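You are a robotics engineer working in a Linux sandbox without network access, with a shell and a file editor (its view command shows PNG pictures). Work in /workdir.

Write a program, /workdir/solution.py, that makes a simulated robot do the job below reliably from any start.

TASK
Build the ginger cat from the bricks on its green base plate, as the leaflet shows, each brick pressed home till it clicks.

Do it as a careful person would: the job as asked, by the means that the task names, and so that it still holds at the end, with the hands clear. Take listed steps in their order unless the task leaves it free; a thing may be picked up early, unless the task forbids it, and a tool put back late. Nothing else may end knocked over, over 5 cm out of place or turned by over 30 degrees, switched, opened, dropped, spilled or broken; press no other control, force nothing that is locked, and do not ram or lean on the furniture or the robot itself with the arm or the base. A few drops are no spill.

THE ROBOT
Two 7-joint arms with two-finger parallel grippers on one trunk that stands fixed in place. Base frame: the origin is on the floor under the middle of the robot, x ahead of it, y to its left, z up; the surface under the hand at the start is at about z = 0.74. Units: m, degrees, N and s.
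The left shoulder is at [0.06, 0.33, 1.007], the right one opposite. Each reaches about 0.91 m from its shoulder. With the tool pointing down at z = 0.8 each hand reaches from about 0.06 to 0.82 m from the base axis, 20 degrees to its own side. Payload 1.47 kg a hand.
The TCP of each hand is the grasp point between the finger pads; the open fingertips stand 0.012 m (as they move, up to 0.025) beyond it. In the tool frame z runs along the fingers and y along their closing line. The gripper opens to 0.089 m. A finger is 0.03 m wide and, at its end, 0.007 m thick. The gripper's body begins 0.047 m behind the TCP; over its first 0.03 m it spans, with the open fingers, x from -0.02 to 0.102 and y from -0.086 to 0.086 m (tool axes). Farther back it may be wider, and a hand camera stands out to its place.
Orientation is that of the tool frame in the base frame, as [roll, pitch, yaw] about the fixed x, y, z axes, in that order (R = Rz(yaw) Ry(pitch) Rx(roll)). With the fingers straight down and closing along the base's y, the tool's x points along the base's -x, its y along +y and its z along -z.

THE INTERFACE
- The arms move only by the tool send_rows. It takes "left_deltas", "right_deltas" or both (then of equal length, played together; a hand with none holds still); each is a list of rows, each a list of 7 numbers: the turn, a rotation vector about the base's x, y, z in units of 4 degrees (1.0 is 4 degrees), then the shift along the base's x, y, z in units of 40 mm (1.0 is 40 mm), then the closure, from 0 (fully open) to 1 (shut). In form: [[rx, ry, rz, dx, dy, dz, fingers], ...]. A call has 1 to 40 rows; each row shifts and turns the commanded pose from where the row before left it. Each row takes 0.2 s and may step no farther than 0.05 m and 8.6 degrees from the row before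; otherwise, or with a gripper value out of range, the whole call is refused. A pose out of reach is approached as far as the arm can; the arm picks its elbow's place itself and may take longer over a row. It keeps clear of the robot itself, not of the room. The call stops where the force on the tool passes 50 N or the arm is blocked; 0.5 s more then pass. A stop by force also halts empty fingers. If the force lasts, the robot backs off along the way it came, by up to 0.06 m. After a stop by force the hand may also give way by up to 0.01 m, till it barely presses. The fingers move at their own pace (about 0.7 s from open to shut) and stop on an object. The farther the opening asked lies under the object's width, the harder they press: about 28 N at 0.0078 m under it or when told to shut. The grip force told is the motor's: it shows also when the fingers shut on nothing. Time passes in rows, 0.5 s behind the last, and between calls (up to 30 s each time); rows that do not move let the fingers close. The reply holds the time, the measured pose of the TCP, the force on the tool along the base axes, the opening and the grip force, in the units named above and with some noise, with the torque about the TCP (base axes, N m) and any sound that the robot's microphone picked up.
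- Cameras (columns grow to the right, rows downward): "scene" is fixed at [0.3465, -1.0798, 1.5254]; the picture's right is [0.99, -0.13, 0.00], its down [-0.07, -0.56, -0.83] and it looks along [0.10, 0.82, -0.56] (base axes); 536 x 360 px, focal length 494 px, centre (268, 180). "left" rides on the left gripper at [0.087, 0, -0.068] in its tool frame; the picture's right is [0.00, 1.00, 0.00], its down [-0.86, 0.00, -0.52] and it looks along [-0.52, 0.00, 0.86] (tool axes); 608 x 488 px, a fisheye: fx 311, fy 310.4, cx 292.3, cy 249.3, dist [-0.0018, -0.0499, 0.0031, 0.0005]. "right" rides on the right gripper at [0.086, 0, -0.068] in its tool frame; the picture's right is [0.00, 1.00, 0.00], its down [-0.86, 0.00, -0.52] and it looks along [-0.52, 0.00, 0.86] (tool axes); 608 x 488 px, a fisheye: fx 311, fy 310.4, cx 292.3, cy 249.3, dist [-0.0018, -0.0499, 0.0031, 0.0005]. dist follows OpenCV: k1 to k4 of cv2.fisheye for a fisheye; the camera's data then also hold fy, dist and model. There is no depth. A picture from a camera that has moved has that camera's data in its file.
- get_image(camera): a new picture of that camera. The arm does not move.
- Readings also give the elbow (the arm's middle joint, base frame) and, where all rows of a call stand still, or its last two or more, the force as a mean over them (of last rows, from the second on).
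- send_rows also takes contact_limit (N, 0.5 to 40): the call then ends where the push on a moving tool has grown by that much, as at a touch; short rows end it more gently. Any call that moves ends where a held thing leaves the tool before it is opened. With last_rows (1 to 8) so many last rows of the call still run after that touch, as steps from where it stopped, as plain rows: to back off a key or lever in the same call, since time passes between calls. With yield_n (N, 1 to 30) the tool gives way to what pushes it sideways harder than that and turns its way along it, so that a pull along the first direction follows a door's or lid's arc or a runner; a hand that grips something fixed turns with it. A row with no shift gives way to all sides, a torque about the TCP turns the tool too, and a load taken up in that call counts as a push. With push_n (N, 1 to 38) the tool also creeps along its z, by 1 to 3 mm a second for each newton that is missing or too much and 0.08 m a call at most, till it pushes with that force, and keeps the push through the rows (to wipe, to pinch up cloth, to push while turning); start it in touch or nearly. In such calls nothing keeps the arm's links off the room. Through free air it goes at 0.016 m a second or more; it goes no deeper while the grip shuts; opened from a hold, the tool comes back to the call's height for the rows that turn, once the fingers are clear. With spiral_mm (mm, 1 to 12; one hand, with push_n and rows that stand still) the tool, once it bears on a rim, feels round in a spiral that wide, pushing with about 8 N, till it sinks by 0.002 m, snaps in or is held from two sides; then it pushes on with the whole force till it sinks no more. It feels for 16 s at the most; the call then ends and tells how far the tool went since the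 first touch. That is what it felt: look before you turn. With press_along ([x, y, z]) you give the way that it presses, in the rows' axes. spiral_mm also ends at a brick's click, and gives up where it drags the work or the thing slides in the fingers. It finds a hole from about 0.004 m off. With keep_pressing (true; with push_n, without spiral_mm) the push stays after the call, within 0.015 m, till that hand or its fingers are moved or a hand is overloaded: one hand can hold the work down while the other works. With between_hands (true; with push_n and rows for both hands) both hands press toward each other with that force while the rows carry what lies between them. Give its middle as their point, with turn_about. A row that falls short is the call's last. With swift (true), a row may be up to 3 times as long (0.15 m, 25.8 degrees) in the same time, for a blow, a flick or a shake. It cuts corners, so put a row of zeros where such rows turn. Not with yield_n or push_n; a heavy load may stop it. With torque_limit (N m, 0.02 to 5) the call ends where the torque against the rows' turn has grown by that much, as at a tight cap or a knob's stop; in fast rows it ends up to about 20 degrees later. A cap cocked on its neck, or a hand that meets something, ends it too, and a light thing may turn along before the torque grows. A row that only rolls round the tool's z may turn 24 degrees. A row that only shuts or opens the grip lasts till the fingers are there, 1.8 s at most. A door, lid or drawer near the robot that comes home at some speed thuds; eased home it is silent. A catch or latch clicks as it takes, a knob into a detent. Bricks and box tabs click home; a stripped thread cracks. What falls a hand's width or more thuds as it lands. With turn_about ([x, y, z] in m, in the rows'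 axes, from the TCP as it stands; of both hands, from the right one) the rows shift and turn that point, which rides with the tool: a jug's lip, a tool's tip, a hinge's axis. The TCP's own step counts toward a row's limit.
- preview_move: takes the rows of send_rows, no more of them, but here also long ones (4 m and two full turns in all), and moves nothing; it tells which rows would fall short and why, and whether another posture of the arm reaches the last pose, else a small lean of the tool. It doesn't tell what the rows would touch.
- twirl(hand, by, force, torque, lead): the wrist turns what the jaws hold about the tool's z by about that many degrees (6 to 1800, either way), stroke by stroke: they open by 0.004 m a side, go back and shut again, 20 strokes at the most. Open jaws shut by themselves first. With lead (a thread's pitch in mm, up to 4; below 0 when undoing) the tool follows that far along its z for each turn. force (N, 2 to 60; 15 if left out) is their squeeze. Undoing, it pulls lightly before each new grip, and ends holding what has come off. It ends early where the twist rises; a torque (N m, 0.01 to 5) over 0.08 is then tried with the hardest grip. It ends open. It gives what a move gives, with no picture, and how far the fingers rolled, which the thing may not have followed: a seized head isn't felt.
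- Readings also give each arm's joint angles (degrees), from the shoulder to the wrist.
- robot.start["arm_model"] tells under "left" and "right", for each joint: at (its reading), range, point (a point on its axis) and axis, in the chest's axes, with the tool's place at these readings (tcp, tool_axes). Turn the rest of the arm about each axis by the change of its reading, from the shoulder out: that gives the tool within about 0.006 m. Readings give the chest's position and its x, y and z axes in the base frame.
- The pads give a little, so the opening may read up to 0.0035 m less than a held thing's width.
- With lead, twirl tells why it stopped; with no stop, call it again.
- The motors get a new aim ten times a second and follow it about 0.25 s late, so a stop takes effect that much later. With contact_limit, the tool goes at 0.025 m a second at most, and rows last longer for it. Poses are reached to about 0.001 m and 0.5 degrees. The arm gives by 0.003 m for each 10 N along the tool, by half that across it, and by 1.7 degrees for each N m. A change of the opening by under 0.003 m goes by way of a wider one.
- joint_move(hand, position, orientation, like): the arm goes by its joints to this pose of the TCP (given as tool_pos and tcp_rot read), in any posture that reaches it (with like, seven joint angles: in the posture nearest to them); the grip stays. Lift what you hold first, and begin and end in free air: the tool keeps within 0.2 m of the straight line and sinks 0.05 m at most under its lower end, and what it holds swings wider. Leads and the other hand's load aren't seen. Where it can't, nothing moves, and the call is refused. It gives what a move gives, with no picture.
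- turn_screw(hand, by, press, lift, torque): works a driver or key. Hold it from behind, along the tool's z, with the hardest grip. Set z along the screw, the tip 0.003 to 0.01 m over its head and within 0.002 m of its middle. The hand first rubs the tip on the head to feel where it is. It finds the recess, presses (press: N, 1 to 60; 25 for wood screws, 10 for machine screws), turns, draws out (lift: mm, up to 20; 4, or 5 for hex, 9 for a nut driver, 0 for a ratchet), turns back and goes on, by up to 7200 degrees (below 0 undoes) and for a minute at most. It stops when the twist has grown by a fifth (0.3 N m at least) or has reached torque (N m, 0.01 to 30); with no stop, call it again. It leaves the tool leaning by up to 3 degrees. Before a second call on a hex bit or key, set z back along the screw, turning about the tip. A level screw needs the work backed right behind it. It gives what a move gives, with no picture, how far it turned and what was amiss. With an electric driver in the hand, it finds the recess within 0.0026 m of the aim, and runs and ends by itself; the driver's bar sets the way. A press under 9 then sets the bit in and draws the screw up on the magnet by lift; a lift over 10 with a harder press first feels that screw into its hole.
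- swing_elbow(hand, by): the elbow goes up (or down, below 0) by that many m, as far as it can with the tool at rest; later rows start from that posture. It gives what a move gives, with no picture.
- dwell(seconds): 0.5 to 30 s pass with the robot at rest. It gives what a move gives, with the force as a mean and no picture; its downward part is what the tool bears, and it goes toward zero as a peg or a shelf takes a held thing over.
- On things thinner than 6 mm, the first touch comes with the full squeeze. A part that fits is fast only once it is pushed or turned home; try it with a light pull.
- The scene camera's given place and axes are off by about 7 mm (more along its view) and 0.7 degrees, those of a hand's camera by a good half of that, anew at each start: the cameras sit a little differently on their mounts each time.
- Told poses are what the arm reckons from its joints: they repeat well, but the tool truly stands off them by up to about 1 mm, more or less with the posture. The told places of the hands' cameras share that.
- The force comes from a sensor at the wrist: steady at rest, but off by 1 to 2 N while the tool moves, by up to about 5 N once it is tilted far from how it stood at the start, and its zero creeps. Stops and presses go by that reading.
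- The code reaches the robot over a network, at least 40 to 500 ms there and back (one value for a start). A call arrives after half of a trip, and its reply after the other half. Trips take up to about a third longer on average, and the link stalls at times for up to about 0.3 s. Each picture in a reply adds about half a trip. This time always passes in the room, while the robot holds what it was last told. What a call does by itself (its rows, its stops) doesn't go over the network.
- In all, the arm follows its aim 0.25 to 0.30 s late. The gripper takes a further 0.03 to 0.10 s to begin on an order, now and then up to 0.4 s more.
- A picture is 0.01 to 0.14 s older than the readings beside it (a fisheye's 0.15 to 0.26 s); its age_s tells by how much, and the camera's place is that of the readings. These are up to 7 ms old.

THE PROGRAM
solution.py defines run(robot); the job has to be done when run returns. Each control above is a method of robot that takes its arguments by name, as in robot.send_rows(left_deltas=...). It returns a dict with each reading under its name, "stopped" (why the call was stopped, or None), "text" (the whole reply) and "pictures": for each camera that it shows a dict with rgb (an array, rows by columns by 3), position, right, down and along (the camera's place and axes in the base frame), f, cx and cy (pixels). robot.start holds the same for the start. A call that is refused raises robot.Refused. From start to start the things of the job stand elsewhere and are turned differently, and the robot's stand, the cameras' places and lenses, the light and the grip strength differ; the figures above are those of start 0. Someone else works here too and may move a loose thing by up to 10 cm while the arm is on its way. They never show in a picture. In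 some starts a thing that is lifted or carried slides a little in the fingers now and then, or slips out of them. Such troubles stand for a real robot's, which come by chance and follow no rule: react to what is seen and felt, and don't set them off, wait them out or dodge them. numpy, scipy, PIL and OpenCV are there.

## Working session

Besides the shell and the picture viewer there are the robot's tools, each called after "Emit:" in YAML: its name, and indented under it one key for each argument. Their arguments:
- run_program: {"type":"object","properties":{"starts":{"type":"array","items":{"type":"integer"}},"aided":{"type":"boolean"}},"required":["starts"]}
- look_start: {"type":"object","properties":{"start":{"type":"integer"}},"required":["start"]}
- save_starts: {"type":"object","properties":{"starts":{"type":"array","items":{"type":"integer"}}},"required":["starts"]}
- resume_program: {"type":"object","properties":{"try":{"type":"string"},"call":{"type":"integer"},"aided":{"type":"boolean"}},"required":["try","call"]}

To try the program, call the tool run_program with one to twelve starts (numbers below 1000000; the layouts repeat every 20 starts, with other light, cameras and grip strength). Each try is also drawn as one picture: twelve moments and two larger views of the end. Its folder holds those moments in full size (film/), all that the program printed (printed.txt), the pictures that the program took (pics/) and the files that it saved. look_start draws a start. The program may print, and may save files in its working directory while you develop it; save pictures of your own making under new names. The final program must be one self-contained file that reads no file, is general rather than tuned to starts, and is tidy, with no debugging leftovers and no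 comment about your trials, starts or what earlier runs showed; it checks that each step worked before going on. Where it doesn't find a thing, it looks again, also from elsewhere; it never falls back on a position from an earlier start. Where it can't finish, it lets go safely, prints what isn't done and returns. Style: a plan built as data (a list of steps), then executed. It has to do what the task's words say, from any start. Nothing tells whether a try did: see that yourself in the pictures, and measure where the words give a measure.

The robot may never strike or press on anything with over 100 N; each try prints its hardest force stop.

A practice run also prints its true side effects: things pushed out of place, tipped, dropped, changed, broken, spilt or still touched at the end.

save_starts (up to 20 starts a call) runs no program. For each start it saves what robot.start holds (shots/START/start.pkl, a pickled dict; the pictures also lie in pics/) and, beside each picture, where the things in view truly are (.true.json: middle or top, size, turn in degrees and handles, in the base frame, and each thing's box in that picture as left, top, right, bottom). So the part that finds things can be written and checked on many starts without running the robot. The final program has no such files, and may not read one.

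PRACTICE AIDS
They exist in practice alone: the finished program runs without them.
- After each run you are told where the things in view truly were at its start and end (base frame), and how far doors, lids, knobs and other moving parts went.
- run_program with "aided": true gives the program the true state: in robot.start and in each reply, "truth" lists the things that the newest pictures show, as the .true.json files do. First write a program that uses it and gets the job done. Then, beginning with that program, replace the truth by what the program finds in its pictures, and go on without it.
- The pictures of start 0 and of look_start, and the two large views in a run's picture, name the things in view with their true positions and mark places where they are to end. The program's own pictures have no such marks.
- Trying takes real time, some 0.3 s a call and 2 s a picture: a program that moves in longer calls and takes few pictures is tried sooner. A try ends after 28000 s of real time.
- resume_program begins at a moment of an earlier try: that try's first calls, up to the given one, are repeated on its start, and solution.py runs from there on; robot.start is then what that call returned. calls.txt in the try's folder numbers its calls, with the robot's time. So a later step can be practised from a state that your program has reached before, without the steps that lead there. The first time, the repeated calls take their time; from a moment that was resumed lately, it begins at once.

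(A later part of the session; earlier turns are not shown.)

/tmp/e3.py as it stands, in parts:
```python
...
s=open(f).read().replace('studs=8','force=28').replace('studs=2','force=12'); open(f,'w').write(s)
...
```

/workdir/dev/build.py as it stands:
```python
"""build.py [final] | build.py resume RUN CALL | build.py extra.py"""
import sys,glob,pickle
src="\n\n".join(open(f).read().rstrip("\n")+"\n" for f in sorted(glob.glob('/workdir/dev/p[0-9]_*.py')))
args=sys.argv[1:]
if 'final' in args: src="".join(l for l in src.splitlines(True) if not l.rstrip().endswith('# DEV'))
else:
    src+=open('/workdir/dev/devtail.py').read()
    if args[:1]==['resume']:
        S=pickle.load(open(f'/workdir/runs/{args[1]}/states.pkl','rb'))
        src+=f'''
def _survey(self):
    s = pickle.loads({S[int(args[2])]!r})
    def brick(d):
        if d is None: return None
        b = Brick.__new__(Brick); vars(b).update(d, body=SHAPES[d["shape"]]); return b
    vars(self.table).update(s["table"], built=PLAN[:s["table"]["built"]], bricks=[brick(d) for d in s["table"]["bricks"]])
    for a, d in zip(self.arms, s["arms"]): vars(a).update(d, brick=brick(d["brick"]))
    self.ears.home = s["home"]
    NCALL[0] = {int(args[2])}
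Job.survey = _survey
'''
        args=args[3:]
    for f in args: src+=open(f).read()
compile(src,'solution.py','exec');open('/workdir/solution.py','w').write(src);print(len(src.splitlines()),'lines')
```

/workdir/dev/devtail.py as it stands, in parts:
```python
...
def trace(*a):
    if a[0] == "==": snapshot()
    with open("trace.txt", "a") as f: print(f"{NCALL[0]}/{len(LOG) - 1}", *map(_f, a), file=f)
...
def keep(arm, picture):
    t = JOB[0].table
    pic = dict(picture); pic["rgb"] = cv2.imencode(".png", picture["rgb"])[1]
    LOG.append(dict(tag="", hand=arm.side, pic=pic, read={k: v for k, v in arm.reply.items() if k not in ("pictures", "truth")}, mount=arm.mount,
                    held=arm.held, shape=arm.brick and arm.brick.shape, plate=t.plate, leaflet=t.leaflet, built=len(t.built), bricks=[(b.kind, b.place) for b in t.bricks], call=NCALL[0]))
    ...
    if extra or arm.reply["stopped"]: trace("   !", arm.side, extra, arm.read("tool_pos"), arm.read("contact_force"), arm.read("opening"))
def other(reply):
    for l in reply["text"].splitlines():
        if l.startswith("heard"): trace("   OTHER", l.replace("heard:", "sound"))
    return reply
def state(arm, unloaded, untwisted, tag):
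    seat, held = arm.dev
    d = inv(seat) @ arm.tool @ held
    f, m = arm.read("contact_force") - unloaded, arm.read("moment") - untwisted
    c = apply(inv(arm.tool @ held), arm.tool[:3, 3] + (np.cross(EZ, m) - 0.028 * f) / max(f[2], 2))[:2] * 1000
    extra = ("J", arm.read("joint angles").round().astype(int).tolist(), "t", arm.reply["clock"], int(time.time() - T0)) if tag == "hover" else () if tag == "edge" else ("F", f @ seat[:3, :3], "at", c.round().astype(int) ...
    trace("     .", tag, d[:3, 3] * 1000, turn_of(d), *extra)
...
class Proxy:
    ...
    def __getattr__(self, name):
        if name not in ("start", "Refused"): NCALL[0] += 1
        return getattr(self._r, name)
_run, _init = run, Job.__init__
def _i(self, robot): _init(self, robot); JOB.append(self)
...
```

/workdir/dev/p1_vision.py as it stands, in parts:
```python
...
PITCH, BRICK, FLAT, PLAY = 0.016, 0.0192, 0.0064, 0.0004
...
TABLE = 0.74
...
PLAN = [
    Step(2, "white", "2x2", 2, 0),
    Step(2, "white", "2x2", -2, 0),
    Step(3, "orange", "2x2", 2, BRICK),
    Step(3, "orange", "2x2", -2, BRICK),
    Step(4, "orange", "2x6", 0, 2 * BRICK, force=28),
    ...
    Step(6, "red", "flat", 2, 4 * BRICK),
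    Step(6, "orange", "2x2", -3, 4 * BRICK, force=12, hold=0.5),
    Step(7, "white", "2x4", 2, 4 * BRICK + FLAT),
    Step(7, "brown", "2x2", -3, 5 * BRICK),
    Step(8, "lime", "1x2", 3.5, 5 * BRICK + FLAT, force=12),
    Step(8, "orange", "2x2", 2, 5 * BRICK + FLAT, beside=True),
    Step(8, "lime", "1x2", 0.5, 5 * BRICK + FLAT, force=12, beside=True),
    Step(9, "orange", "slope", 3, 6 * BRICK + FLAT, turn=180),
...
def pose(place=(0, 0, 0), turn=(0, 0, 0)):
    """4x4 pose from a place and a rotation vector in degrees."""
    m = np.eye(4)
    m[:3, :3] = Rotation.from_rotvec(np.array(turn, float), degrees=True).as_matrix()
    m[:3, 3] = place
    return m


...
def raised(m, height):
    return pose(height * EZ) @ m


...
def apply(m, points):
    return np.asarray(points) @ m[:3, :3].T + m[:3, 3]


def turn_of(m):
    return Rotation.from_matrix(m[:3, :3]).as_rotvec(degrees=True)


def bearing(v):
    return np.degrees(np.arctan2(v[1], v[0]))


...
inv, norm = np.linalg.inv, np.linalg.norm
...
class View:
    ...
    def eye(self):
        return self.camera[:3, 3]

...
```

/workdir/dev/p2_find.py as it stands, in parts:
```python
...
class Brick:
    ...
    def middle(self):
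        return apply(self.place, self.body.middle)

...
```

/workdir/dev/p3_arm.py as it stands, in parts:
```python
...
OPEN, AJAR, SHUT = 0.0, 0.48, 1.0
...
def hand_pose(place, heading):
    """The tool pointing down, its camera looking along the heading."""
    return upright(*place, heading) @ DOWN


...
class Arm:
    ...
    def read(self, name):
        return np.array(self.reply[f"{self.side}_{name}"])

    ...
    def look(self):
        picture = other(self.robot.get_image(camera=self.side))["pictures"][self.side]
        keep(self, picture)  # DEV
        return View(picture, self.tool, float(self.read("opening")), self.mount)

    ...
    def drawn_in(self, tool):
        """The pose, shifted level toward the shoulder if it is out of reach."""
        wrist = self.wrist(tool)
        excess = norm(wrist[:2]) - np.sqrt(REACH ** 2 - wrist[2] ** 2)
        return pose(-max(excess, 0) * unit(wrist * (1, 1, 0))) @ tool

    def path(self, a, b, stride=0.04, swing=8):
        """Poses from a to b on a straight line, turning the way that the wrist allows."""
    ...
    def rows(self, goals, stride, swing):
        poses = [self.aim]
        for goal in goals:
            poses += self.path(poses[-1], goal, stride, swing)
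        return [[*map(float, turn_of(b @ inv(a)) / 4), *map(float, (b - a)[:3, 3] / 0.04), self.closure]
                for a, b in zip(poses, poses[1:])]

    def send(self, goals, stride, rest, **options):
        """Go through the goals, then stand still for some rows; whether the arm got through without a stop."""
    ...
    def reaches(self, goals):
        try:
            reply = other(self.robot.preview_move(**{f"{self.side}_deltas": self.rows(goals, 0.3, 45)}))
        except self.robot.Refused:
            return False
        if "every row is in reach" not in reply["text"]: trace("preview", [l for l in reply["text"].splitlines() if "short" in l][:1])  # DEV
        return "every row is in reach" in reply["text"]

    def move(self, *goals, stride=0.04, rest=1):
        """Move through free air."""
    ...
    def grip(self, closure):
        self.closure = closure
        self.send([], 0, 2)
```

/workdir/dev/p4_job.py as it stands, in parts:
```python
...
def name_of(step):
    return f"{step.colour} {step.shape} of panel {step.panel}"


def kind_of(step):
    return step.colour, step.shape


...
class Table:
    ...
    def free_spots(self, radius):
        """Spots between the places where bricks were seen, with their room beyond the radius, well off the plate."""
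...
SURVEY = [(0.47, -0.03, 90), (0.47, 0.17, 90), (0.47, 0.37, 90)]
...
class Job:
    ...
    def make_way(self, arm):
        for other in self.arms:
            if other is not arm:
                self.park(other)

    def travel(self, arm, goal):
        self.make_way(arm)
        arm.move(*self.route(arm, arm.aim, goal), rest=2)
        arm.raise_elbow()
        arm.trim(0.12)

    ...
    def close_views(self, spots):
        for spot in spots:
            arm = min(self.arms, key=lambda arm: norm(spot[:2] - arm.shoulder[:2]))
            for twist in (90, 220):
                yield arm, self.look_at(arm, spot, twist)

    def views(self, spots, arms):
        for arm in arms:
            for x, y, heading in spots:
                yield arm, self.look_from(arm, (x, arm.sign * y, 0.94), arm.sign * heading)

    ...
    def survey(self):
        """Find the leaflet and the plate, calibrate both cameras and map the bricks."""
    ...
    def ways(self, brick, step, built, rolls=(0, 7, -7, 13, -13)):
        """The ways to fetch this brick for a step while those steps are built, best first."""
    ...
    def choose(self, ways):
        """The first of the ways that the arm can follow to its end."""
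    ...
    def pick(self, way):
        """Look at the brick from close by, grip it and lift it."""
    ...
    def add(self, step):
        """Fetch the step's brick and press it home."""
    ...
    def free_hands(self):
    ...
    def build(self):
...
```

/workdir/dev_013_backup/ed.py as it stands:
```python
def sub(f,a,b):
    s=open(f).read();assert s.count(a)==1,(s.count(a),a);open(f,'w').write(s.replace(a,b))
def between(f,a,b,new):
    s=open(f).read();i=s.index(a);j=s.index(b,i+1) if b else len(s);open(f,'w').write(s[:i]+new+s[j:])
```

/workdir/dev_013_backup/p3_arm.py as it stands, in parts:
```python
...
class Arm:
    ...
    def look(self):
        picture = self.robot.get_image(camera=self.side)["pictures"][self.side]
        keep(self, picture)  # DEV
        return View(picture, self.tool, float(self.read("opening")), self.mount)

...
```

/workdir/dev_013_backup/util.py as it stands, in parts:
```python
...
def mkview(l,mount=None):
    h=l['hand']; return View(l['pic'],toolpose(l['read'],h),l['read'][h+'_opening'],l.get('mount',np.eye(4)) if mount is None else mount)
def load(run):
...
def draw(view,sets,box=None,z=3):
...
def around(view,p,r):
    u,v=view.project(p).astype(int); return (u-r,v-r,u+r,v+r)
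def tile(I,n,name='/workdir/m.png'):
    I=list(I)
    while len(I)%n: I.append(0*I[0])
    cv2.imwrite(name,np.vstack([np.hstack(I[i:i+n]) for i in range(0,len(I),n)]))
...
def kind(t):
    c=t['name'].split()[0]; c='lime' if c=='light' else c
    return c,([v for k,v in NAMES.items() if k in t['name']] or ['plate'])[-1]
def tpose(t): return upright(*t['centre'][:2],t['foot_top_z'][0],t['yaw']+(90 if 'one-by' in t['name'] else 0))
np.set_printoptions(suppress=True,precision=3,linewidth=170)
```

```bash
cd /workdir; python dev/presses.py 016 "p['name'].startswith('l1x2')" | cut -c1-150; grep -n "heard\|MISHAP" runs/016_start113/trace.txt | sed -n 2,8p | cut -c1-220
```

```text
016_start104
016_start106
407/79 l1x28 p xy-0.7,-0.1 3.4/2 3.1/3 3.0/6 -0.1/5! -0.1/3 tilt0.1,0.0 at-9,-9 
461/89 l1x28 p xy-0.0,0.7 3.1/2 2.9/3 0.8/4 -0.4/8! -0.3/1 tilt0.0,-0.3 at8,0 
016_start107
442/85 l1x28 p xy0.3,0.6 4.0/2 4.0/4 3.9/8 3.9/7 3.8/10 3.8/14 3.8/11 3.5/0 tilt0.2,0.3 at-4,-4 [0.15 -0.40 3.55] [0.02 -0.23 0.22]
457/87 l1x28 p xy0.3,0.9 3.1/1 2.7/3 0.6/4 -0.1/7! 0.0/3 tilt0.1,0.2 at-9,-4 
511/97 l1x28 p xy0.6,0.2 3.2/3 3.1/4 2.5/5 0.1/5! 0.2/3 tilt-0.2,-0.0 at-4,3 
016_start110
380/77 l1x28 p xy-0.6,-0.4 5.3/6 5.3/4 5.2/6 5.2/8 5.2/10 5.1/14 5.1/12 5.1/2 tilt0.2,-0.1 at-4,15 [-0.38 -0.00 5.08] [0.18 -0.28 -0.39]
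395/79 l1x28 p xy0.5,0.3 3.1/3 3.0/3 2.8/4 0.0/4! 0.0/3 tilt0.0,-0.2 at-7,-4 
451/89 l1x28 p xy0.4,-0.3 3.7/4 4.0/3 2.9/5 1.1/5 0.6/9! 0.5/2 tilt-0.2,-0.2 at1,14 
016_start112
387/79 l1x28 p xy-0.1,0.1 3.5/3 3.4/4 3.2/5 0.6/4! 0.7/3 tilt-0.3,0.1 at5,5 
438/89 l1x28 p xy-0.1,-0.0 2.8/2 2.6/3 2.2/5 -0.1/4 -0.3/9! -0.4/3 tilt-0.0,-0.1 at7,5 
016_start113
407/84 l1x28 p xy-0.3,-0.0 3.4/2 3.1/4 2.9/5 0.5/5! 0.5/4 tilt-0.2,-0.1 at4,13 
480/97 l1x28 p xy0.6,0.1 4.4/3 4.4/3 2.2/5 1.1/7! 1.4/0 tilt0.0,0.0 at3,0 
016_start114
450/93 l1x28 p xy0.2,0.4 4.7/3 3.2/2 2.3/5 0.3/5! 0.3/2 tilt-0.1,0.1 at-4,2 
506/103 l1x28 p xy0.3,1.0 4.2/4 4.1/3 4.1/7 4.1/8 4.1/10 4.1/12 4.1/12 4.2/3 tilt0.3,-0.4 at1,-16 [0.35 1.54 3.95] [0.19 -0.16 -0.06]
521/105 l1x28 p xy0.6,0.3 3.0/1 2.5/3 1.5/4 -0.6/7! -0.5/0 tilt0.1,-0.2 at4,5 
016_start115
455/94 l1x28 p xy-0.5,-0.2 4.6/3 4.6/4 4.3/6 4.3/9 3.9/10 3.8/12 3.8/12 3.8/2 tilt-0.0,0.2 at6,2 [0.65 -0.44 3.16] [-0.11 -0.25 0.14]
470/96 l1x28 p xy-0.4,-0.4 3.9/2 3.8/4 3.8/7 3.3/9 3.2/10 3.0/12 -0.2/7 0.1/1 tilt-0.1,-0.1 at-5,6 [2.53 -0.19 -0.10] [-0.05 -0.20 0.24]
492/100 l1x28 t xy-0.2,-0.4 1.7/-0 -0.4/2 -0.6/6 -0.7/10 -1.5/10! -1.6/14 -1.7/15 -1.3/3 tilt-0.1,0.3 at2,-1 
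507/101 l1x28 t xy0.5,0.2 0.6/0 -0.2/3 -0.3/8 -0.4/10 -0.5/16 -0.6/22 -0.6/20 -0.3/4 tilt-0.0,0.3 at1,4 
585/113 l1x28 p xy-0.4,0.5 4.0/4 4.0/3 2.6/5 -0.3/6! -0.2/0 tilt0.2,-0.4 at9,-3 
016_start116
374/77 l1x28 p xy-0.2,0.1 3.4/1 3.3/3 1.8/5 0.1/6! 0.1/3 tilt-0.1,0.1 at-6,2 
433/87 l1x28 p xy0.2,-0.1 2.7/1 2.6/3 1.5/5 -0.5/6! -0.5/3 tilt-0.0,0.3 at-6,-2 
016_start117
445/88 l1x28 p xy-0.3,1.1 4.8/4 4.8/3 4.8/7 4.7/8 4.7/10 4.5/12 4.5/11 4.8/4 tilt-0.2,-0.0 at4,-9 [-0.02 0.86 4.19] [-0.16 0.18 0.04]
460/90 l1x28 p xy-0.4,-0.2 3.0/1 2.7/3 2.2/5 -0.1/4 -0.4/8! -0.4/4 tilt-0.0,0.3 at-5,-8 
518/100 l1x28 p xy1.0,0.6 3.4/3 3.3/3 2.2/5 -0.1/5! -0.1/2 tilt0.0,-0.0 at9,10 
016_start118
445/88 l1x28 p xy-0.9,-0.1 3.3/2 3.2/3 1.9/4 0.0/5! 0.0/4 tilt-0.2,-0.0 at-20,6 
533/103 l1x28 p xy-0.7,0.0 4.1/3 2.8/2 1.6/4 -0.0/6! -0.1/1 tilt0.1,-0.1 at-7,0 
016_start119
449/88 l1x28 p xy-0.1,-0.5 3.2/2 3.1/3 2.4/5 0.1/5! 0.0/3 tilt-0.0,0.2 at-12,-14 
504/98 l1x28 p xy-0.7,0.1 3.6/2 3.6/4 3.6/6 3.5/9 3.5/11 3.4/12 3.4/12 3.6/3 tilt0.3,0.1 at0,5 [-0.52 0.07 3.70] [-0.02 -0.27 0.41]
519/100 l1x28 p xy-0.0,0.5 3.4/0 2.5/4 1.9/6 -0.2/5! -0.3/2 tilt-0.0,0.1 at-24,-1 
109:101/24    ! right (heard: click) [0.637 -0.314 0.778] [0.00 -0.20 11.20] 0.0316
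123:114/27 MISHAP the right arm was stopped: stopped in row 11 (right hand): the held thing left the tool; the commanded pose is now the measured one
148:136/31    ! right (heard: click) [0.576 -0.338 0.795] [0.90 0.30 10.30] 0.0316
173:162/36    ! right (heard: click) [0.636 -0.314 0.797] [1.50 0.50 10.20] 0.0316
199:189/41    ! right (heard: click) [0.606 -0.326 0.813] [2.70 0.40 20.80] 0.0316
229:216/46    ! right (heard: click) [0.575 -0.339 0.833] [-2.60 0.70 18.50] 0.0316
255:242/51    ! right (heard: click) [0.607 -0.326 0.833] [1.00 0.30 10.50] 0.0316
```

```bash
cd /workdir
python - <<'E'
import sys; sys.path.insert(0,'dev')
from ed import *
f='dev/p1_vision.py'
sub(f,'force=12, hold=0.5','force=10, hold=0.5')
sub(f,'3.5, 5 * BRICK + FLAT, force=12','3.5, 5 * BRICK + FLAT, force=9')
sub(f,'0.5, 5 * BRICK + FLAT, force=12','0.5, 5 * BRICK + FLAT, force=9')
f='dev/p3_arm.py'
sub(f,'''        picture = other(self.robot.get_image(camera=self.side))["pictures"][self.side]
''','''        picture = self.robot.get_image(camera=self.side)["pictures"][self.side]
''')
sub(f,'''other(self.robot.preview_move(**{f"{self.side}_deltas": self.rows(goals, 0.3, 45)}))''','''self.robot.preview_move(**{f"{self.side}_deltas": self.rows(goals, 0.3, 45)})''')
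f='dev/devtail.py'
between(f,'def other(reply):','def state(','')
sub(f,'''        return getattr(self._r, name)
''','''        if name == "get_image":
            def get(**k):
                r = self._r.get_image(**k); TRUTH[:] = [r.get("truth")]; return r
            return get
        return getattr(self._r, name)
TRUTH, TAG = [None], [""]
''')
sub(f,'LOG.append(dict(tag="",','LOG.append(dict(tag=TAG[0], truth=TRUTH[0],')
E
cat > dev/drop.py <<'E'

def _build(self):
    self.survey()
    table = self.table
    rng = np.random.default_rng(int(table.plate[0, 3] * 1e5))
    k = [0, 2, 5, 5, 8, 8][rng.integers(6)]
    for step in PLAN[:k]:
        for _ in range(3):
            try:
                trace("==", name_of(step)); self.free_hands(); self.add(step); break
            except Mishap as m: print(m)
    todo = list(table.bricks); todo.sort(key=lambda b: (b.shape == "2x2") + rng.random() * 1.5)
    used = []
    for n, brick in enumerate(todo[:10]):
        try:
            trace("==", "drop", brick.shape, "x")
            brick = min(table.bricks, key=lambda b: norm(b.middle - brick.middle))
            step = next(s for s in PLAN if kind_of(s) == brick.kind)._replace(beside=False)
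            TAG[0] = ""
            way = self.choose([w for w in self.ways(brick, step, table.built) if w.goal is None])
            self.pick(way); arm = way.arm
            spots = [s for s, room in table.free_spots(0.035) if norm(s - arm.shoulder[:2]) < 0.6 and s[0] > .28 and all(norm(s - u) > .09 for u in used)]
            spot = spots[rng.integers(len(spots))] if spots else brick.middle[:2]
            lean = rng.uniform(35, 85)
            if n in (1, 4, 7):
                spot = apply(table.plate, ((-.04, .04, 0)[n // 3], (.036, .036, -.036)[n // 3], 0))[:2]; lean = rng.choice([0, 25])
            used.append(spot)
            heading = bearing(spot - arm.shoulder[:2]) + arm.sign * 20
            z = max(0.85, table.top + 0.06) if norm(spot - table.plate[:2, 3]) < .3 else 0.86
            tool = arm.drawn_in(hand_pose((*spot, z), heading))
            self.travel(arm, tool)
            leaned = tool @ pose(turn=(0, -lean, 0))
            trace("lean", lean, (leaned @ arm.mount)[2, 3] - z, arm.reaches([leaned]))
            arm.send([leaned], 0.04, 1)
            trace("leaned", turn_of(inv(tool) @ arm.tool), arm.read("joint angles"))
            arm.brick = None; arm.grip(0.3); arm.send([], 0, 3); arm.closure = OPEN
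            arm.aim = arm.tool
            arm.move(raised(tool, 0.03))
            TAG[0] = "drop %s %s" % brick.kind
            for _ in self.close_views([np.r_[spot, TABLE]]): pass
        except (Mishap, self.robot.Refused) as m:
            print(m); self.free_hands()
    TAG[0] = "all"
    for _ in self.views(SURVEY, self.arms): pass
    self.make_way(None)
    trace("==", "end", "x", "x")
Job.build = _build
Job.finish = lambda self: None
E
python dev/build.py dev/drop.py
```

```text
1599 lines
```

Emit:
run_program:
  starts: [0,3,7,12,16,18]
  aided: true

```text
start 0: the program ran to its end; ended at 665 s after 311 calls; force stops 0; side effects: brick cat on the floor; picture: runs/017_start0/film.png
truly, at the start (base frame, m): green base plate middle [0.507, 0.084, 0.745], turned -26.0 degrees; white two-by-two brick middle [0.682, -0.082, 0.752], turned 154.0 degrees; white two-by-two brick middle [0.482, -0.03, 0.752], turned -72.0 degrees; orange two-by-two brick middle [0.58, -0.051, 0.752], turned 125.0 degrees; orange two-by-two brick middle [0.397, -0.263, 0.752], turned -73.0 degrees; orange two-by-six brick middle [0.497, 0.226, 0.752], turned -8.0 degrees; orange two-by-two brick middle [0.364, -0.324, 0.752], turned 156.0 degrees; brown two-by-two brick middle [0.371, -0.137, 0.752], turned -129.0 degrees; white two-by-two brick middle [0.376, 0.123, 0.752], turned -57.0 degrees; orange two-by-two brick middle [0.694, 0.128, 0.752], turned -176.0 degrees; red two-by-two building plate middle [0.6, 0.321, 0.745], turned 149.0 degrees; brown two-by-two brick middle [0.407, 0.265, 0.752], turned -173.0 degrees; white two-by-four brick middle [0.52, -0.125, 0.752], turned 121.0 degrees; light green one-by-two brick middle [0.335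, 0.275, 0.752], turned -17.0 degrees; orange two-by-two brick middle [0.61, 0.238, 0.752], turned 25.0 degrees; light green one-by-two brick middle [0.699, 0.009, 0.752], turned -172.0 degrees
truly, at the end (base frame, m): green base plate middle [0.506, 0.086, 0.745], turned -26.0 degrees; white two-by-two brick middle [0.682, -0.082, 0.752], turned 154.0 degrees; white two-by-two brick middle [0.535, 0.072, 0.758], turned 64.0 degrees; orange two-by-two brick middle [0.58, -0.051, 0.752], turned 125.0 degrees; orange two-by-two brick middle [0.397, -0.263, 0.752], turned -73.0 degrees; orange two-by-six brick middle [0.461, 0.242, 0.756], turned 17.0 degrees; brown two-by-two brick middle [0.489, -0.034, 0.752], turned 10.0 degrees; white two-by-two brick middle [0.477, 0.1, 0.758], turned 64.0 degrees; orange two-by-two brick middle [0.696, 0.127, 0.752], turned -178.0 degrees; red two-by-two building plate middle [0.521, 0.118, 0.756], turned 84.0 degrees; brown two-by-two brick middle [0.407, 0.265, 0.752], turned -173.0 degrees; white two-by-four brick middle [0.404, -0.2, 0.752], turned 178.0 degrees; light green one-by-two brick middle [0.454, 0.07, 0.762], turned 72.0 degrees; orange two-by-two brick middle [0.61, 0.238, 0.752], turned 25.0 degrees; light green one-by-two brick middle [0.668, 0.136, 0.748], turned 93.0 degrees; orange two-by-two sloped brick middle [0.462, 0.196, 0.752], turned -2.0 degrees
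built 2 calls 311 pics 70 real 820 cpu 105

start 3: the program ran to its end; ended at 1097 s after 511 calls; force stops 0; side effects: none; picture: runs/017_start3/film.png
truly, at the start (base frame, m): green base plate middle [0.433, -0.035, 0.745], turned -151.0 degrees; white two-by-two brick middle [0.32, -0.101, 0.752], turned 10.0 degrees; white two-by-two brick middle [0.549, -0.049, 0.752], turned 159.0 degrees; orange two-by-two brick middle [0.64, 0.136, 0.752], turned 28.0 degrees; orange two-by-two brick middle [0.357, -0.211, 0.752], turned 125.0 degrees; orange two-by-six brick middle [0.589, 0.238, 0.752], turned 146.0 degrees; orange two-by-two brick middle [0.613, -0.156, 0.752], turned 162.0 degrees; brown two-by-two brick middle [0.577, -0.318, 0.752], turned 7.0 degrees; white two-by-two brick middle [0.618, -0.099, 0.752], turned -160.0 degrees; orange two-by-two brick middle [0.332, -0.446, 0.752], turned 59.0 degrees; red two-by-two building plate middle [0.688, -0.08, 0.745], turned 65.0 degrees; brown two-by-two brick middle [0.418, 0.076, 0.752], turned 151.0 degrees; white two-by-four brick middle [0.468, -0.241, 0.752], turned -168.0 degrees; light green one-by-two brick middle [0.311, -0.037, 0.752], turned -32.0 degrees; orange two-by-two brick middle [0.604, 0.062, 0.752], turned 144.0 degrees; light green one-by-two brick middle [0.435, 0.19, 0.752], turned -155.0 degrees
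truly, at the end (base frame, m): green base plate middle [0.429, -0.036, 0.745], turned -151.0 degrees; white two-by-two brick middle [0.401, -0.051, 0.758], turned 119.0 degrees; orange two-by-two brick middle [0.585, -0.218, 0.756], turned -154.0 degrees; orange two-by-six brick middle [0.429, -0.036, 0.797], turned -151.0 degrees; brown two-by-two brick middle [0.487, -0.327, 0.756], turned -16.0 degrees; white two-by-two brick middle [0.401, -0.051, 0.816], turned -61.0 degrees; orange two-by-two brick middle [0.401, -0.051, 0.777], turned -151.0 degrees; brown two-by-two brick middle [0.429, -0.036, 0.816], turned 29.0 degrees; white two-by-four brick middle [0.71, -0.129, 0.752], turned 159.0 degrees; light green one-by-two brick middle [0.406, -0.171, 0.748], turned -43.0 degrees; orange two-by-two brick middle [0.361, 0.086, 0.752], turned -33.0 degrees; orange two-by-two sloped brick middle [0.575, 0.084, 0.746], turned -68.0 degrees; white round brick middle [0.468, -0.214, 0.752], turned -104.0 degrees
built 8 calls 511 pics 104 real 1198 cpu 131

start 7: the program ran to its end; ended at 874 s after 458 calls; force stops 0; side effects: none; picture: runs/017_start7/film.png
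truly, at the start (base frame, m): green base plate middle [0.528, -0.075, 0.745], turned 15.0 degrees; white two-by-two brick middle [0.441, -0.353, 0.752], turned -169.0 degrees; white two-by-two brick middle [0.639, -0.299, 0.752], turned -40.0 degrees; orange two-by-two brick middle [0.582, 0.244, 0.752], turned 0.0 degrees; orange two-by-two brick middle [0.537, 0.072, 0.752], turned 22.0 degrees; orange two-by-six brick middle [0.398, 0.238, 0.752], turned 121.0 degrees; orange two-by-two brick middle [0.354, -0.278, 0.752], turned -9.0 degrees; brown two-by-two brick middle [0.459, -0.216, 0.752], turned -111.0 degrees; white two-by-two brick middle [0.449, 0.086, 0.752], turned 151.0 degrees; orange two-by-two brick middle [0.64, -0.016, 0.752], turned -133.0 degrees; red two-by-two building plate middle [0.619, 0.096, 0.745], turned 53.0 degrees; brown two-by-two brick middle [0.327, 0.111, 0.752], turned -110.0 degrees; white two-by-four brick middle [0.624, -0.208, 0.752], turned -33.0 degrees; light green one-by-two brick middle [0.475, 0.153, 0.752], turned 66.0 degrees; orange two-by-two brick middle [0.36, -0.048, 0.752], turned -173.0 degrees; light green one-by-two brick middle [0.596, 0.186, 0.752], turned 155.0 degrees
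truly, at the end (base frame, m): green base plate middle [0.53, -0.077, 0.745], turned 16.0 degrees; white two-by-two brick middle [0.561, -0.068, 0.758], turned 16.0 degrees; orange two-by-two brick middle [0.561, -0.068, 0.816], turned -74.0 degrees; orange two-by-two brick middle [0.538, 0.07, 0.752], turned 24.0 degrees; orange two-by-six brick middle [0.53, -0.077, 0.797], turned -164.0 degrees; brown two-by-two brick middle [0.53, -0.076, 0.816], turned -74.0 degrees; red two-by-two building plate middle [0.587, -0.173, 0.745], turned 141.0 degrees; brown two-by-two brick middle [0.451, 0.176, 0.752], turned -146.0 degrees; white two-by-four brick middle [0.518, 0.104, 0.752], turned -149.0 degrees; light green one-by-two brick middle [0.576, -0.138, 0.751], turned 66.0 degrees; orange two-by-two brick middle [0.561, -0.068, 0.777], turned -164.0 degrees; orange two-by-two sloped brick middle [0.491, 0.183, 0.746], turned -96.0 degrees; orange two-by-two sloped brick middle [0.651, -0.264, 0.746], turned -8.0 degrees; white round brick middle [0.539, -0.374, 0.752], turned 156.0 degrees
the brick is not where it was seen
the brick is not where it was seen
the left arm was stopped: stopped in row 14 (left hand): the held thing left the tool; the commanded pose is now the measured one
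built 8 calls 458 pics 97 real 1016 cpu 124

start 12: the program ran to its end; ended at 804 s after 405 calls; force stops 0; side effects: none; picture: runs/017_start12/film.png
truly, at the start (base frame, m): green base plate middle [0.512, -0.235, 0.745], turned 99.0 degrees; white two-by-two brick middle [0.565, -0.398, 0.752], turned -110.0 degrees; white two-by-two brick middle [0.507, -0.397, 0.752], turned 95.0 degrees; orange two-by-two brick middle [0.472, 0.127, 0.752], turned -33.0 degrees; orange two-by-two brick middle [0.321, -0.221, 0.752], turned -146.0 degrees; orange two-by-six brick middle [0.446, 0.207, 0.752], turned -142.0 degrees; orange two-by-two brick middle [0.413, -0.117, 0.752], turned 177.0 degrees; brown two-by-two brick middle [0.379, -0.347, 0.752], turned 4.0 degrees; white two-by-two brick middle [0.331, 0.053, 0.752], turned 17.0 degrees; orange two-by-two brick middle [0.238, -0.207, 0.752], turned -41.0 degrees; red two-by-two building plate middle [0.307, 0.198, 0.745], turned -37.0 degrees; brown two-by-two brick middle [0.397, 0.052, 0.752], turned -172.0 degrees; white two-by-four brick middle [0.403, -0.252, 0.752], turned -10.0 degrees; light green one-by-two brick middle [0.547, 0.018, 0.752], turned -116.0 degrees; orange two-by-two brick middle [0.455, 0.034, 0.752], turned 169.0 degrees; light green one-by-two brick middle [0.465, -0.105, 0.752], turned 76.0 degrees
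truly, at the end (base frame, m): green base plate middle [0.511, -0.235, 0.745], turned 97.0 degrees; white two-by-two brick middle [0.316, 0.278, 0.752], turned -174.0 degrees; white two-by-two brick middle [0.515, -0.267, 0.758], turned -173.0 degrees; orange two-by-two brick middle [0.394, -0.028, 0.752], turned -168.0 degrees; orange two-by-two brick middle [0.507, -0.203, 0.777], turned 7.0 degrees; orange two-by-six brick middle [0.511, -0.235, 0.797], turned -83.0 degrees; orange two-by-two brick middle [0.413, -0.117, 0.752], turned 177.0 degrees; brown two-by-two brick middle [0.379, -0.347, 0.752], turned 4.0 degrees; white two-by-two brick middle [0.507, -0.203, 0.758], turned 97.0 degrees; orange two-by-two brick middle [0.515, -0.267, 0.777], turned 97.0 degrees; red two-by-two building plate middle [0.393, -0.238, 0.745], turned 180.0 degrees; brown two-by-two brick middle [0.363, 0.227, 0.756], turned 55.0 degrees; white two-by-four brick middle [0.365, 0.016, 0.752], turned 50.0 degrees; light green one-by-two brick middle [0.479, 0.017, 0.752], turned 87.0 degrees; orange two-by-two brick middle [0.455, 0.034, 0.752], turned 169.0 degrees; light green one-by-two brick middle [0.21, -0.199, 0.752], turned -81.0 degrees
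built 5 calls 405 pics 89 real 897 cpu 90

start 16: the program ran to its end; ended at 863 s after 371 calls; force stops 0; side effects: brick cat on the floor; picture: runs/017_start16/film.png
truly, at the start (base frame, m): green base plate middle [0.402, -0.105, 0.745], turned 44.0 degrees; white two-by-two brick middle [0.6, -0.226, 0.752], turned -28.0 degrees; white two-by-two brick middle [0.56, -0.376, 0.752], turned -84.0 degrees; orange two-by-two brick middle [0.549, 0.038, 0.752], turned 135.0 degrees; orange two-by-two brick middle [0.541, -0.243, 0.752], turned -115.0 degrees; orange two-by-six brick middle [0.578, -0.071, 0.752], turned 172.0 degrees; orange two-by-two brick middle [0.372, -0.228, 0.752], turned 125.0 degrees; brown two-by-two brick middle [0.348, -0.375, 0.752], turned -151.0 degrees; white two-by-two brick middle [0.631, 0.218, 0.752], turned -42.0 degrees; orange two-by-two brick middle [0.524, -0.434, 0.752], turned -167.0 degrees; red two-by-two building plate middle [0.418, 0.015, 0.745], turned 11.0 degrees; brown two-by-two brick middle [0.458, 0.135, 0.752], turned 129.0 degrees; white two-by-four brick middle [0.429, -0.443, 0.752], turned 55.0 degrees; light green one-by-two brick middle [0.432, 0.189, 0.752], turned 129.0 degrees; orange two-by-two brick middle [0.638, -0.285, 0.752], turned -101.0 degrees; light green one-by-two brick middle [0.429, 0.247, 0.752], turned -119.0 degrees
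truly, at the end (base frame, m): green base plate middle [0.401, -0.101, 0.745], turned 47.0 degrees; white two-by-two brick middle [0.423, -0.078, 0.758], turned 47.0 degrees; white two-by-two brick middle [0.38, -0.124, 0.758], turned 47.0 degrees; orange two-by-two brick middle [0.548, 0.037, 0.752], turned 133.0 degrees; orange two-by-two brick middle [0.541, -0.243, 0.752], turned -115.0 degrees; orange two-by-six brick middle [0.401, -0.101, 0.797], turned -133.0 degrees; orange two-by-two brick middle [0.38, -0.124, 0.777], turned -133.0 degrees; brown two-by-two brick middle [0.348, -0.375, 0.752], turned -151.0 degrees; white two-by-two brick middle [0.631, 0.218, 0.752], turned -42.0 degrees; orange two-by-two brick middle [0.423, -0.078, 0.777], turned -43.0 degrees; red two-by-two building plate middle [0.717, -0.034, 0.745], turned 109.0 degrees; brown two-by-two brick middle [0.462, 0.234, 0.752], turned 101.0 degrees; white two-by-four brick middle [0.525, -0.361, 0.752], turned -22.0 degrees; light green one-by-two brick middle [0.536, 0.196, 0.748], turned 78.0 degrees; light green one-by-two brick middle [0.454, 0.105, 0.752], turned 27.0 degrees; orange two-by-two sloped brick middle [0.4, -0.155, 0.762], turned 135.0 degrees
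the brick cannot be gripped as planned
the brick slipped out of the fingers
built 5 calls 371 pics 80 real 996 cpu 108

start 18: the program ran to its end; ended at 1054 s after 546 calls; force stops 0; side effects: none; picture: runs/017_start18/film.png
truly, at the start (base frame, m): green base plate middle [0.598, -0.184, 0.745], turned -9.0 degrees; white two-by-two brick middle [0.528, -0.04, 0.752], turned 146.0 degrees; white two-by-two brick middle [0.382, -0.192, 0.752], turned -93.0 degrees; orange two-by-two brick middle [0.351, 0.095, 0.752], turned 173.0 degrees; orange two-by-two brick middle [0.371, -0.044, 0.752], turned 88.0 degrees; orange two-by-six brick middle [0.657, 0.333, 0.752], turned 7.0 degrees; orange two-by-two brick middle [0.565, -0.312, 0.752], turned -43.0 degrees; brown two-by-two brick middle [0.485, -0.162, 0.752], turned -171.0 degrees; white two-by-two brick middle [0.418, 0.129, 0.752], turned -171.0 degrees; orange two-by-two brick middle [0.363, -0.119, 0.752], turned -1.0 degrees; red two-by-two building plate middle [0.355, 0.264, 0.745], turned 10.0 degrees; brown two-by-two brick middle [0.43, 0.056, 0.752], turned 175.0 degrees; white two-by-four brick middle [0.419, 0.205, 0.752], turned 18.0 degrees; light green one-by-two brick middle [0.5, 0.32, 0.752], turned 81.0 degrees; orange two-by-two brick middle [0.541, 0.047, 0.752], turned -37.0 degrees; light green one-by-two brick middle [0.351, 0.191, 0.752], turned 131.0 degrees
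truly, at the end (base frame, m): green base plate middle [0.596, -0.183, 0.745], turned -9.0 degrees; white two-by-two brick middle [0.627, -0.188, 0.758], turned 171.0 degrees; white two-by-two brick middle [0.564, -0.177, 0.758], turned -9.0 degrees; orange two-by-two brick middle [0.555, 0.162, 0.752], turned -165.0 degrees; orange two-by-two brick middle [0.628, -0.188, 0.777], turned 81.0 degrees; orange two-by-six brick middle [0.596, -0.182, 0.797], turned -9.0 degrees; orange two-by-two brick middle [0.627, -0.188, 0.816], turned 171.0 degrees; brown two-by-two brick middle [0.582, -0.043, 0.756], turned 96.0 degrees; white two-by-two brick middle [0.564, -0.177, 0.816], turned -9.0 degrees; orange two-by-two brick middle [0.564, -0.177, 0.777], turned -99.0 degrees; red two-by-two building plate middle [0.609, 0.092, 0.745], turned -13.0 degrees; brown two-by-two brick middle [0.596, -0.182, 0.816], turned -9.0 degrees; white two-by-four brick middle [0.603, 0.042, 0.752], turned -100.0 degrees; light green one-by-two brick middle [0.495, 0.121, 0.748], turned 141.0 degrees; orange two-by-two brick middle [0.546, 0.221, 0.752], turned 139.0 degrees; light green one-by-two brick middle [0.649, 0.267, 0.748], turned -111.0 degrees
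built 8 calls 546 pics 109 real 1164 cpu 114
```

```bash
cd /workdir
cat > dev/t21.py <<'E'
from util import *
I=[]
for s in (0,3,7,12,16,18):
    L=load(f'017_start{s}'); seen=set(); print('start',s)
    for i,l in enumerate(L):
        if not l['tag'].startswith('drop'): continue
        v=mkview(l)
        for t in l['truth']:
            if 'centre' not in t or 'base plate' in t['name'] or 'leaflet' in t['name']: continue
            z=t['foot_top_z'][0]
            lev=[abs(z-TABLE-FLAT-st.height)<.0015 for st in PLAN]
            if t.get('tilt',0)>2 or (abs(z-TABLE)>.0015 and not any(lev)):
                key=(t['name'],round(t['centre'][0],2),round(t['centre'][1],2))
                if key in seen or norm(v.eye[:2]-t['centre'][:2])>.2: continue
                seen.add(key); print(' ',len(I),i,kind(t),t['centre'],t['yaw'],t.get('tilt'),t['foot_top_z'],t['size'])
                im=draw(v,[],around(v,np.array(t['centre']),40),2); cv2.putText(im,str(len(I)),(3,14),0,.5,(255,0,0),1); I.append(im)
tile(I,8)
E
cd dev; OMP_NUM_THREADS=1 python t21.py; grep -h "lean " ../runs/017_start{0,3}/trace.txt | grep -v way | head -20; grep -h "leaned" ../runs/017_start{0,3}/trace.txt | head -20
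```

```text
start 0
  0 38 ('lime', '1x2') [0.668, 0.136, 0.748] 93.0 90 [0.74, 0.756] [0.032, 0.016, 0.023]
  1 42 ('lime', '1x2') [0.454, 0.07, 0.762] 72.0 1 [0.75, 0.774] [0.032, 0.016, 0.023]
  2 46 ('orange', '2x6') [0.461, 0.242, 0.756] 17.0 90 [0.74, 0.772] [0.096, 0.032, 0.023]
  3 50 ('white', '2x4') [0.404, -0.2, 0.752] 178.0 180 [0.74, 0.763] [0.064, 0.032, 0.023]
  4 54 ('red', 'flat') [0.521, 0.118, 0.756] 84.0 1 [0.75, 0.762] [0.032, 0.032, 0.011]
  5 62 ('orange', '2x2') [0.205, -0.046, 0.062] 146.0 90 [0.046, 0.078] [0.032, 0.032, 0.023]
start 3
  6 64 ('red', 'flat') [0.482, -0.051, 0.756] -168.0 0 [0.751, 0.761] [0.032, 0.032, 0.011]
  7 68 ('white', '2x4') [0.71, -0.129, 0.752] 159.0 180 [0.74, 0.763] [0.064, 0.032, 0.023]
  8 76 ('lime', '1x2') [0.411, -0.087, 0.762] 60.0 0 [0.751, 0.774] [0.032, 0.016, 0.023]
  9 85 ('orange', '2x2') [0.585, -0.218, 0.756] -154.0 90 [0.74, 0.772] [0.032, 0.032, 0.023]
  10 92 ('lime', '1x2') [0.406, -0.171, 0.748] -43.0 90 [0.74, 0.756] [0.032, 0.016, 0.023]
  11 96 ('brown', '2x2') [0.487, -0.327, 0.756] -16.0 90 [0.74, 0.772] [0.032, 0.032, 0.023]
start 7
  12 58 ('lime', '1x2') [0.431, 0.007, 0.748] 110.0 90 [0.74, 0.756] [0.032, 0.016, 0.023]
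  13 62 ('red', 'flat') [0.587, -0.173, 0.745] 141.0 180 [0.74, 0.751] [0.032, 0.032, 0.011]
  14 71 ('lime', '1x2') [0.576, -0.138, 0.751] 66.0 132 [0.737, 0.765] [0.032, 0.016, 0.023]
  15 83 ('orange', '2x2') [0.54, -0.038, 0.762] 38.0 0 [0.751, 0.774] [0.032, 0.032, 0.023]
start 12
  16 57 ('orange', 'slope') [0.612, -0.145, 0.756] -140.0 90 [0.74, 0.772] [0.032, 0.032, 0.023]
  17 65 ('brown', '2x2') [0.363, 0.227, 0.756] 55.0 90 [0.74, 0.772] [0.032, 0.032, 0.023]
  18 77 ('orange', '2x2') [0.394, -0.028, 0.752] -168.0 180 [0.74, 0.763] [0.032, 0.032, 0.023]
  19 81 ('white', '2x2') [0.316, 0.278, 0.752] -174.0 180 [0.74, 0.763] [0.032, 0.032, 0.023]
start 16
  20 41 ('lime', '1x2') [0.536, 0.196, 0.748] 78.0 90 [0.74, 0.756] [0.032, 0.016, 0.023]
  21 62 ('red', 'flat') [0.717, -0.034, 0.745] 109.0 180 [0.74, 0.751] [0.032, 0.032, 0.011]
start 18
  22 65 ('lime', '1x2') [0.495, 0.121, 0.748] 141.0 90 [0.74, 0.756] [0.032, 0.016, 0.023]
  23 73 ('red', 'flat') [0.609, 0.092, 0.745] -13.0 180 [0.74, 0.751] [0.032, 0.032, 0.011]
  24 86 ('lime', '1x2') [0.649, 0.267, 0.748] -111.0 90 [0.74, 0.756] [0.032, 0.016, 0.023]
  25 93 ('brown', '2x2') [0.582, -0.043, 0.756] 96.0 90 [0.74, 0.772] [0.032, 0.032, 0.023]
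108/25 lean 68.6 -0.0586 True
128/29 lean 25 0.0232 True
146/33 lean 36.2 0.00163 True
164/37 lean 84.5 -0.0819 True
182/41 lean 0 0.0669 True
200/45 lean 82.5 -0.0791 True
223/49 lean 82.7 -0.0822 True
243/53 lean 0 0.0669 True
267/57 lean 60.7 -0.0438 True
286/61 lean 65 -0.052 True
303/59 lean 63.3 -0.0463 True
323/63 lean 0 0.0754 True
341/67 lean 43.4 -0.00683 True
359/71 lean 54.4 -0.029 True
381/75 lean 0 0.0745 True
404/79 lean 36.7 0.0063 True
427/83 lean 36.3 0.00718 True
451/87 lean 0 0.0745 True
471/91 lean 41.8 -0.00352 True
489/95 lean 73.1 -0.0639 True
109/25 leaned [-0.39 -68.80 -0.09] [3.00 5.90 44.90 153.90 -142.50 52.60 -17.50]
129/29 leaned [0.01 -25.00 0.05] [15.20 14.80 16.80 127.80 -41.00 18.20 -124.70]
147/33 leaned [0.09 -36.30 0.02] [10.30 -19.00 4.60 164.30 -97.20 6.50 -71.20]
165/37 leaned [0.15 -84.50 0.03] [22.90 25.60 5.50 136.40 -147.20 70.30 -11.70]
183/41 leaned [-0.20 -0.20 0.06] [50.70 9.90 -17.50 126.20 3.90 44.30 -162.70]
201/45 leaned [0.28 -82.40 0.12] [40.70 12.80 -9.70 157.30 -141.60 73.10 -4.50]
224/49 leaned [-0.09 -82.80 0.12] [40.30 7.90 -0.10 166.40 -137.50 78.60 -3.70]
244/53 leaned [0.30 -0.00 -0.07] [-3.20 17.50 29.20 117.70 -11.20 47.40 -152.10]
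268/57 leaned [-0.53 -60.60 -0.19] [0.30 6.80 30.50 145.00 -139.30 37.50 -24.20]
287/61 leaned [0.06 -64.70 -0.07] [15.40 -15.40 34.00 168.70 -137.50 40.60 -10.50]
304/59 leaned [0.16 -63.10 0.08] [2.30 8.10 23.30 136.70 -135.30 34.60 -30.30]
324/63 leaned [-0.00 -0.10 -0.14] [-11.70 17.90 48.90 115.00 -16.60 54.10 -148.30]
342/67 leaned [-0.01 -43.40 -0.04] [8.30 14.10 9.10 123.80 -90.20 13.90 -78.00]
360/71 leaned [0.09 -54.30 0.44] [0.30 -2.50 15.40 144.10 -125.90 22.40 -37.40]
382/75 leaned [0.10 0.10 0.31] [18.30 22.60 35.60 105.70 -15.40 56.60 -149.80]
405/79 leaned [-0.28 -36.70 -0.32] [-94.90 15.50 118.80 148.00 -85.00 23.20 -87.40]
428/83 leaned [0.35 -36.40 0.27] [65.40 15.80 -8.80 123.00 -52.10 10.50 -112.30]
452/87 leaned [-0.10 -0.20 0.19] [-16.40 17.40 63.50 120.20 -19.60 53.40 -145.90]
472/91 leaned [-0.00 -41.60 -0.00] [-10.20 -22.90 0.90 165.80 -108.70 10.50 -59.00]
490/95 leaned [0.18 -73.10 -0.07] [-81.50 -82.40 102.30 166.80 -3.30 -48.50 -89.00]
```

View /workdir/m.png

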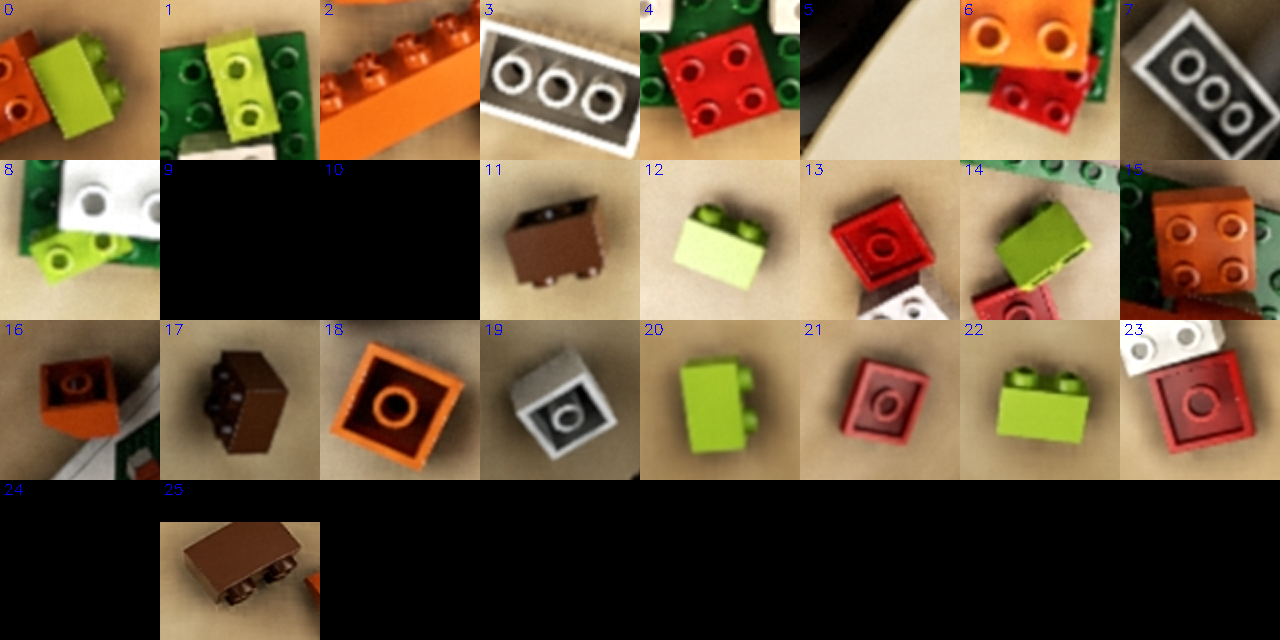

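```bash
cd /workdir; grep -h -B7 -A3 "left the tool" runs/017_start7/trace.txt | grep -v " held" | cut -c1-210; echo; grep -h -B6 -A3 "thud" runs/017_start16/trace.txt | grep -v " held\|plate" | cut -c1-170 | head -40; grep -n "" runs/017_start16/printed.txt | head
```

```text
434/88 == drop 2x2 x
435/88 way 5.77 left (brown 2x2) [0.327 0.111 0.750] twist 110 None lean [0.00 0.00]
436/88    gap [-1.14 -0.49 0.53] [-0.16 0.16 -0.15]
436/88    gap [-0.80 -0.49 0.53] [-0.16 0.16 -0.15]
437/89 close-up [0.35 0.16 0.06] -0.48 0.62 room 0.0661 [-34.60 -0.65 -4.68 7.87 31.43]
440/89 gripped 0.0315 28.2 [0.30 0.40 0.20] [0.64 -0.14 0.03] [-0.20 0.10 0.17]
445/90    gap [-1.30 -0.30 -0.40] [-0.10 -0.10 -0.30]
445/90    gap [-0.80 -0.30 -0.40] [-0.10 -0.10 -0.30]
452/93    gap [-0.40 -1.30 0.00] [0.10 -0.10 -0.00]

171/38 way 7.39 left (lime 1x2) [0.433 0.189 0.750] twist 58.6 None lean [-0.00 0.00]
173/39 close-up [-0.35 0.29 -0.00] 0.774 0.689 room 0.00556 [-5.60 37.05 15.15 -48.50 1.91]
176/39 gripped 0.0317 27.9 [-0.80 -0.20 0.30] [-0.21 -0.62 -0.97] [-0.10 -0.10 0.11]
180/40 lean 36.8 0.00385 True
181/40 leaned [0.16 -37.00 -0.04] [-4.40 0.20 16.10 143.90 -90.50 9.30 -76.90]
182/40    ! left (heard: thud) [0.510 0.201 0.860] [-0.60 -0.20 0.20] 0.0624
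188/42 == drop round x
189/42 unwind left [7.00 -35.00 -27.00 139.00 -16.00 73.00 -101.00]
190/42    -> [-26.00 -30.00 0.00 140.00 0.00 71.00 -116.00]
--
222/48    gap [-2.10 1.00 -0.00] [-0.09 0.04 -0.50]
223/48    gap [-0.90 1.20 -0.20] [-0.06 0.13 -0.50]
223/48    gap [-0.80 0.80 -0.20] [-0.06 0.13 -0.40]
224/48 lean 59 -0.0407 True
225/48 leaned [-0.12 -58.90 0.12] [8.40 -12.60 -2.80 160.90 -133.90 33.20 -26.60]
226/48    ! right (heard: thud) [0.469 -0.339 0.869] [-0.40 -0.40 1.10] 0.0624
232/50 == drop 1x2 x
233/50    gap [-0.30 -0.90 -0.40] [-0.10 0.00 -0.10]
233/50 unwind right [30.00 -45.00 -43.00 138.00 -29.00 80.00 -87.00]
--
242/52    gap [0.06 0.60 0.88] [0.14 0.04 0.14]
243/52    gap [0.30 1.20 0.80] [0.13 0.29 -0.12]
243/52 elbow left [-22.00 26.00 53.00 112.00 -25.00 55.00 -143.00] [0.530 0.101 0.869]
244/52    -> [7.00 18.00 20.00 113.00 -8.00 51.00 -155.00] [0.200 0.700 1.000] 576
246/52 lean 42.6 -0.00789 True
247/52 leaned [0.09 -42.40 -0.19] [21.80 7.50 1.70 133.80 -101.00 11.90 -65.70]
248/52    ! left (heard: thud) [0.530 0.101 0.869] [-0.20 -0.10 0.00] 0.0624
250/52    gap [0.20 -0.10 0.40] [0.10 -0.01 -0.42]
253/53    gap [0.82 0.42 -0.40] [-0.10 -0.02 -0.32]
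253/53    gap [0.80 0.42 -0.40] [-0.10 -0.02 -0.32]
--
291/60 gripped 0.0317 28.3 [-0.90 -0.10 0.80] [-0.33 -0.13 -0.42] [-0.00 0.20 0.09]
294/61 elbow right [-6.00 37.00 42.00 92.00 -27.00 62.00 -143.00] [0.591 -0.061 0.869]
295/61    -> [12.00 31.00 19.00 93.00 -11.00 58.00 -154.00] [0.50 -0.30 0.20] 692
297/61 lean 41.7 -0.009 True
298/61 leaned [-0.07 -41.50 -0.20] [37.90 18.60 -14.60 121.20 -82.10 7.50 -82.30]
299/61    ! right (heard: thud) [0.590 -0.060 0.869] [-0.90 -0.40 0.30] 0.062
305/63 == drop 2x2 x
306/63 way 5.92 right (orange 2x2) [0.638 -0.285 0.750] twist 285 None lean [0.00 0.00]
307/63 elbow right [30.00 34.00 -30.00 100.00 21.00 52.00 92.00] [0.638 -0.285 0.823]
1:the brick cannot be gripped as planned
2:the brick slipped out of the fingers
3:built 5 calls 371 pics 80 real 996 cpu 108
```

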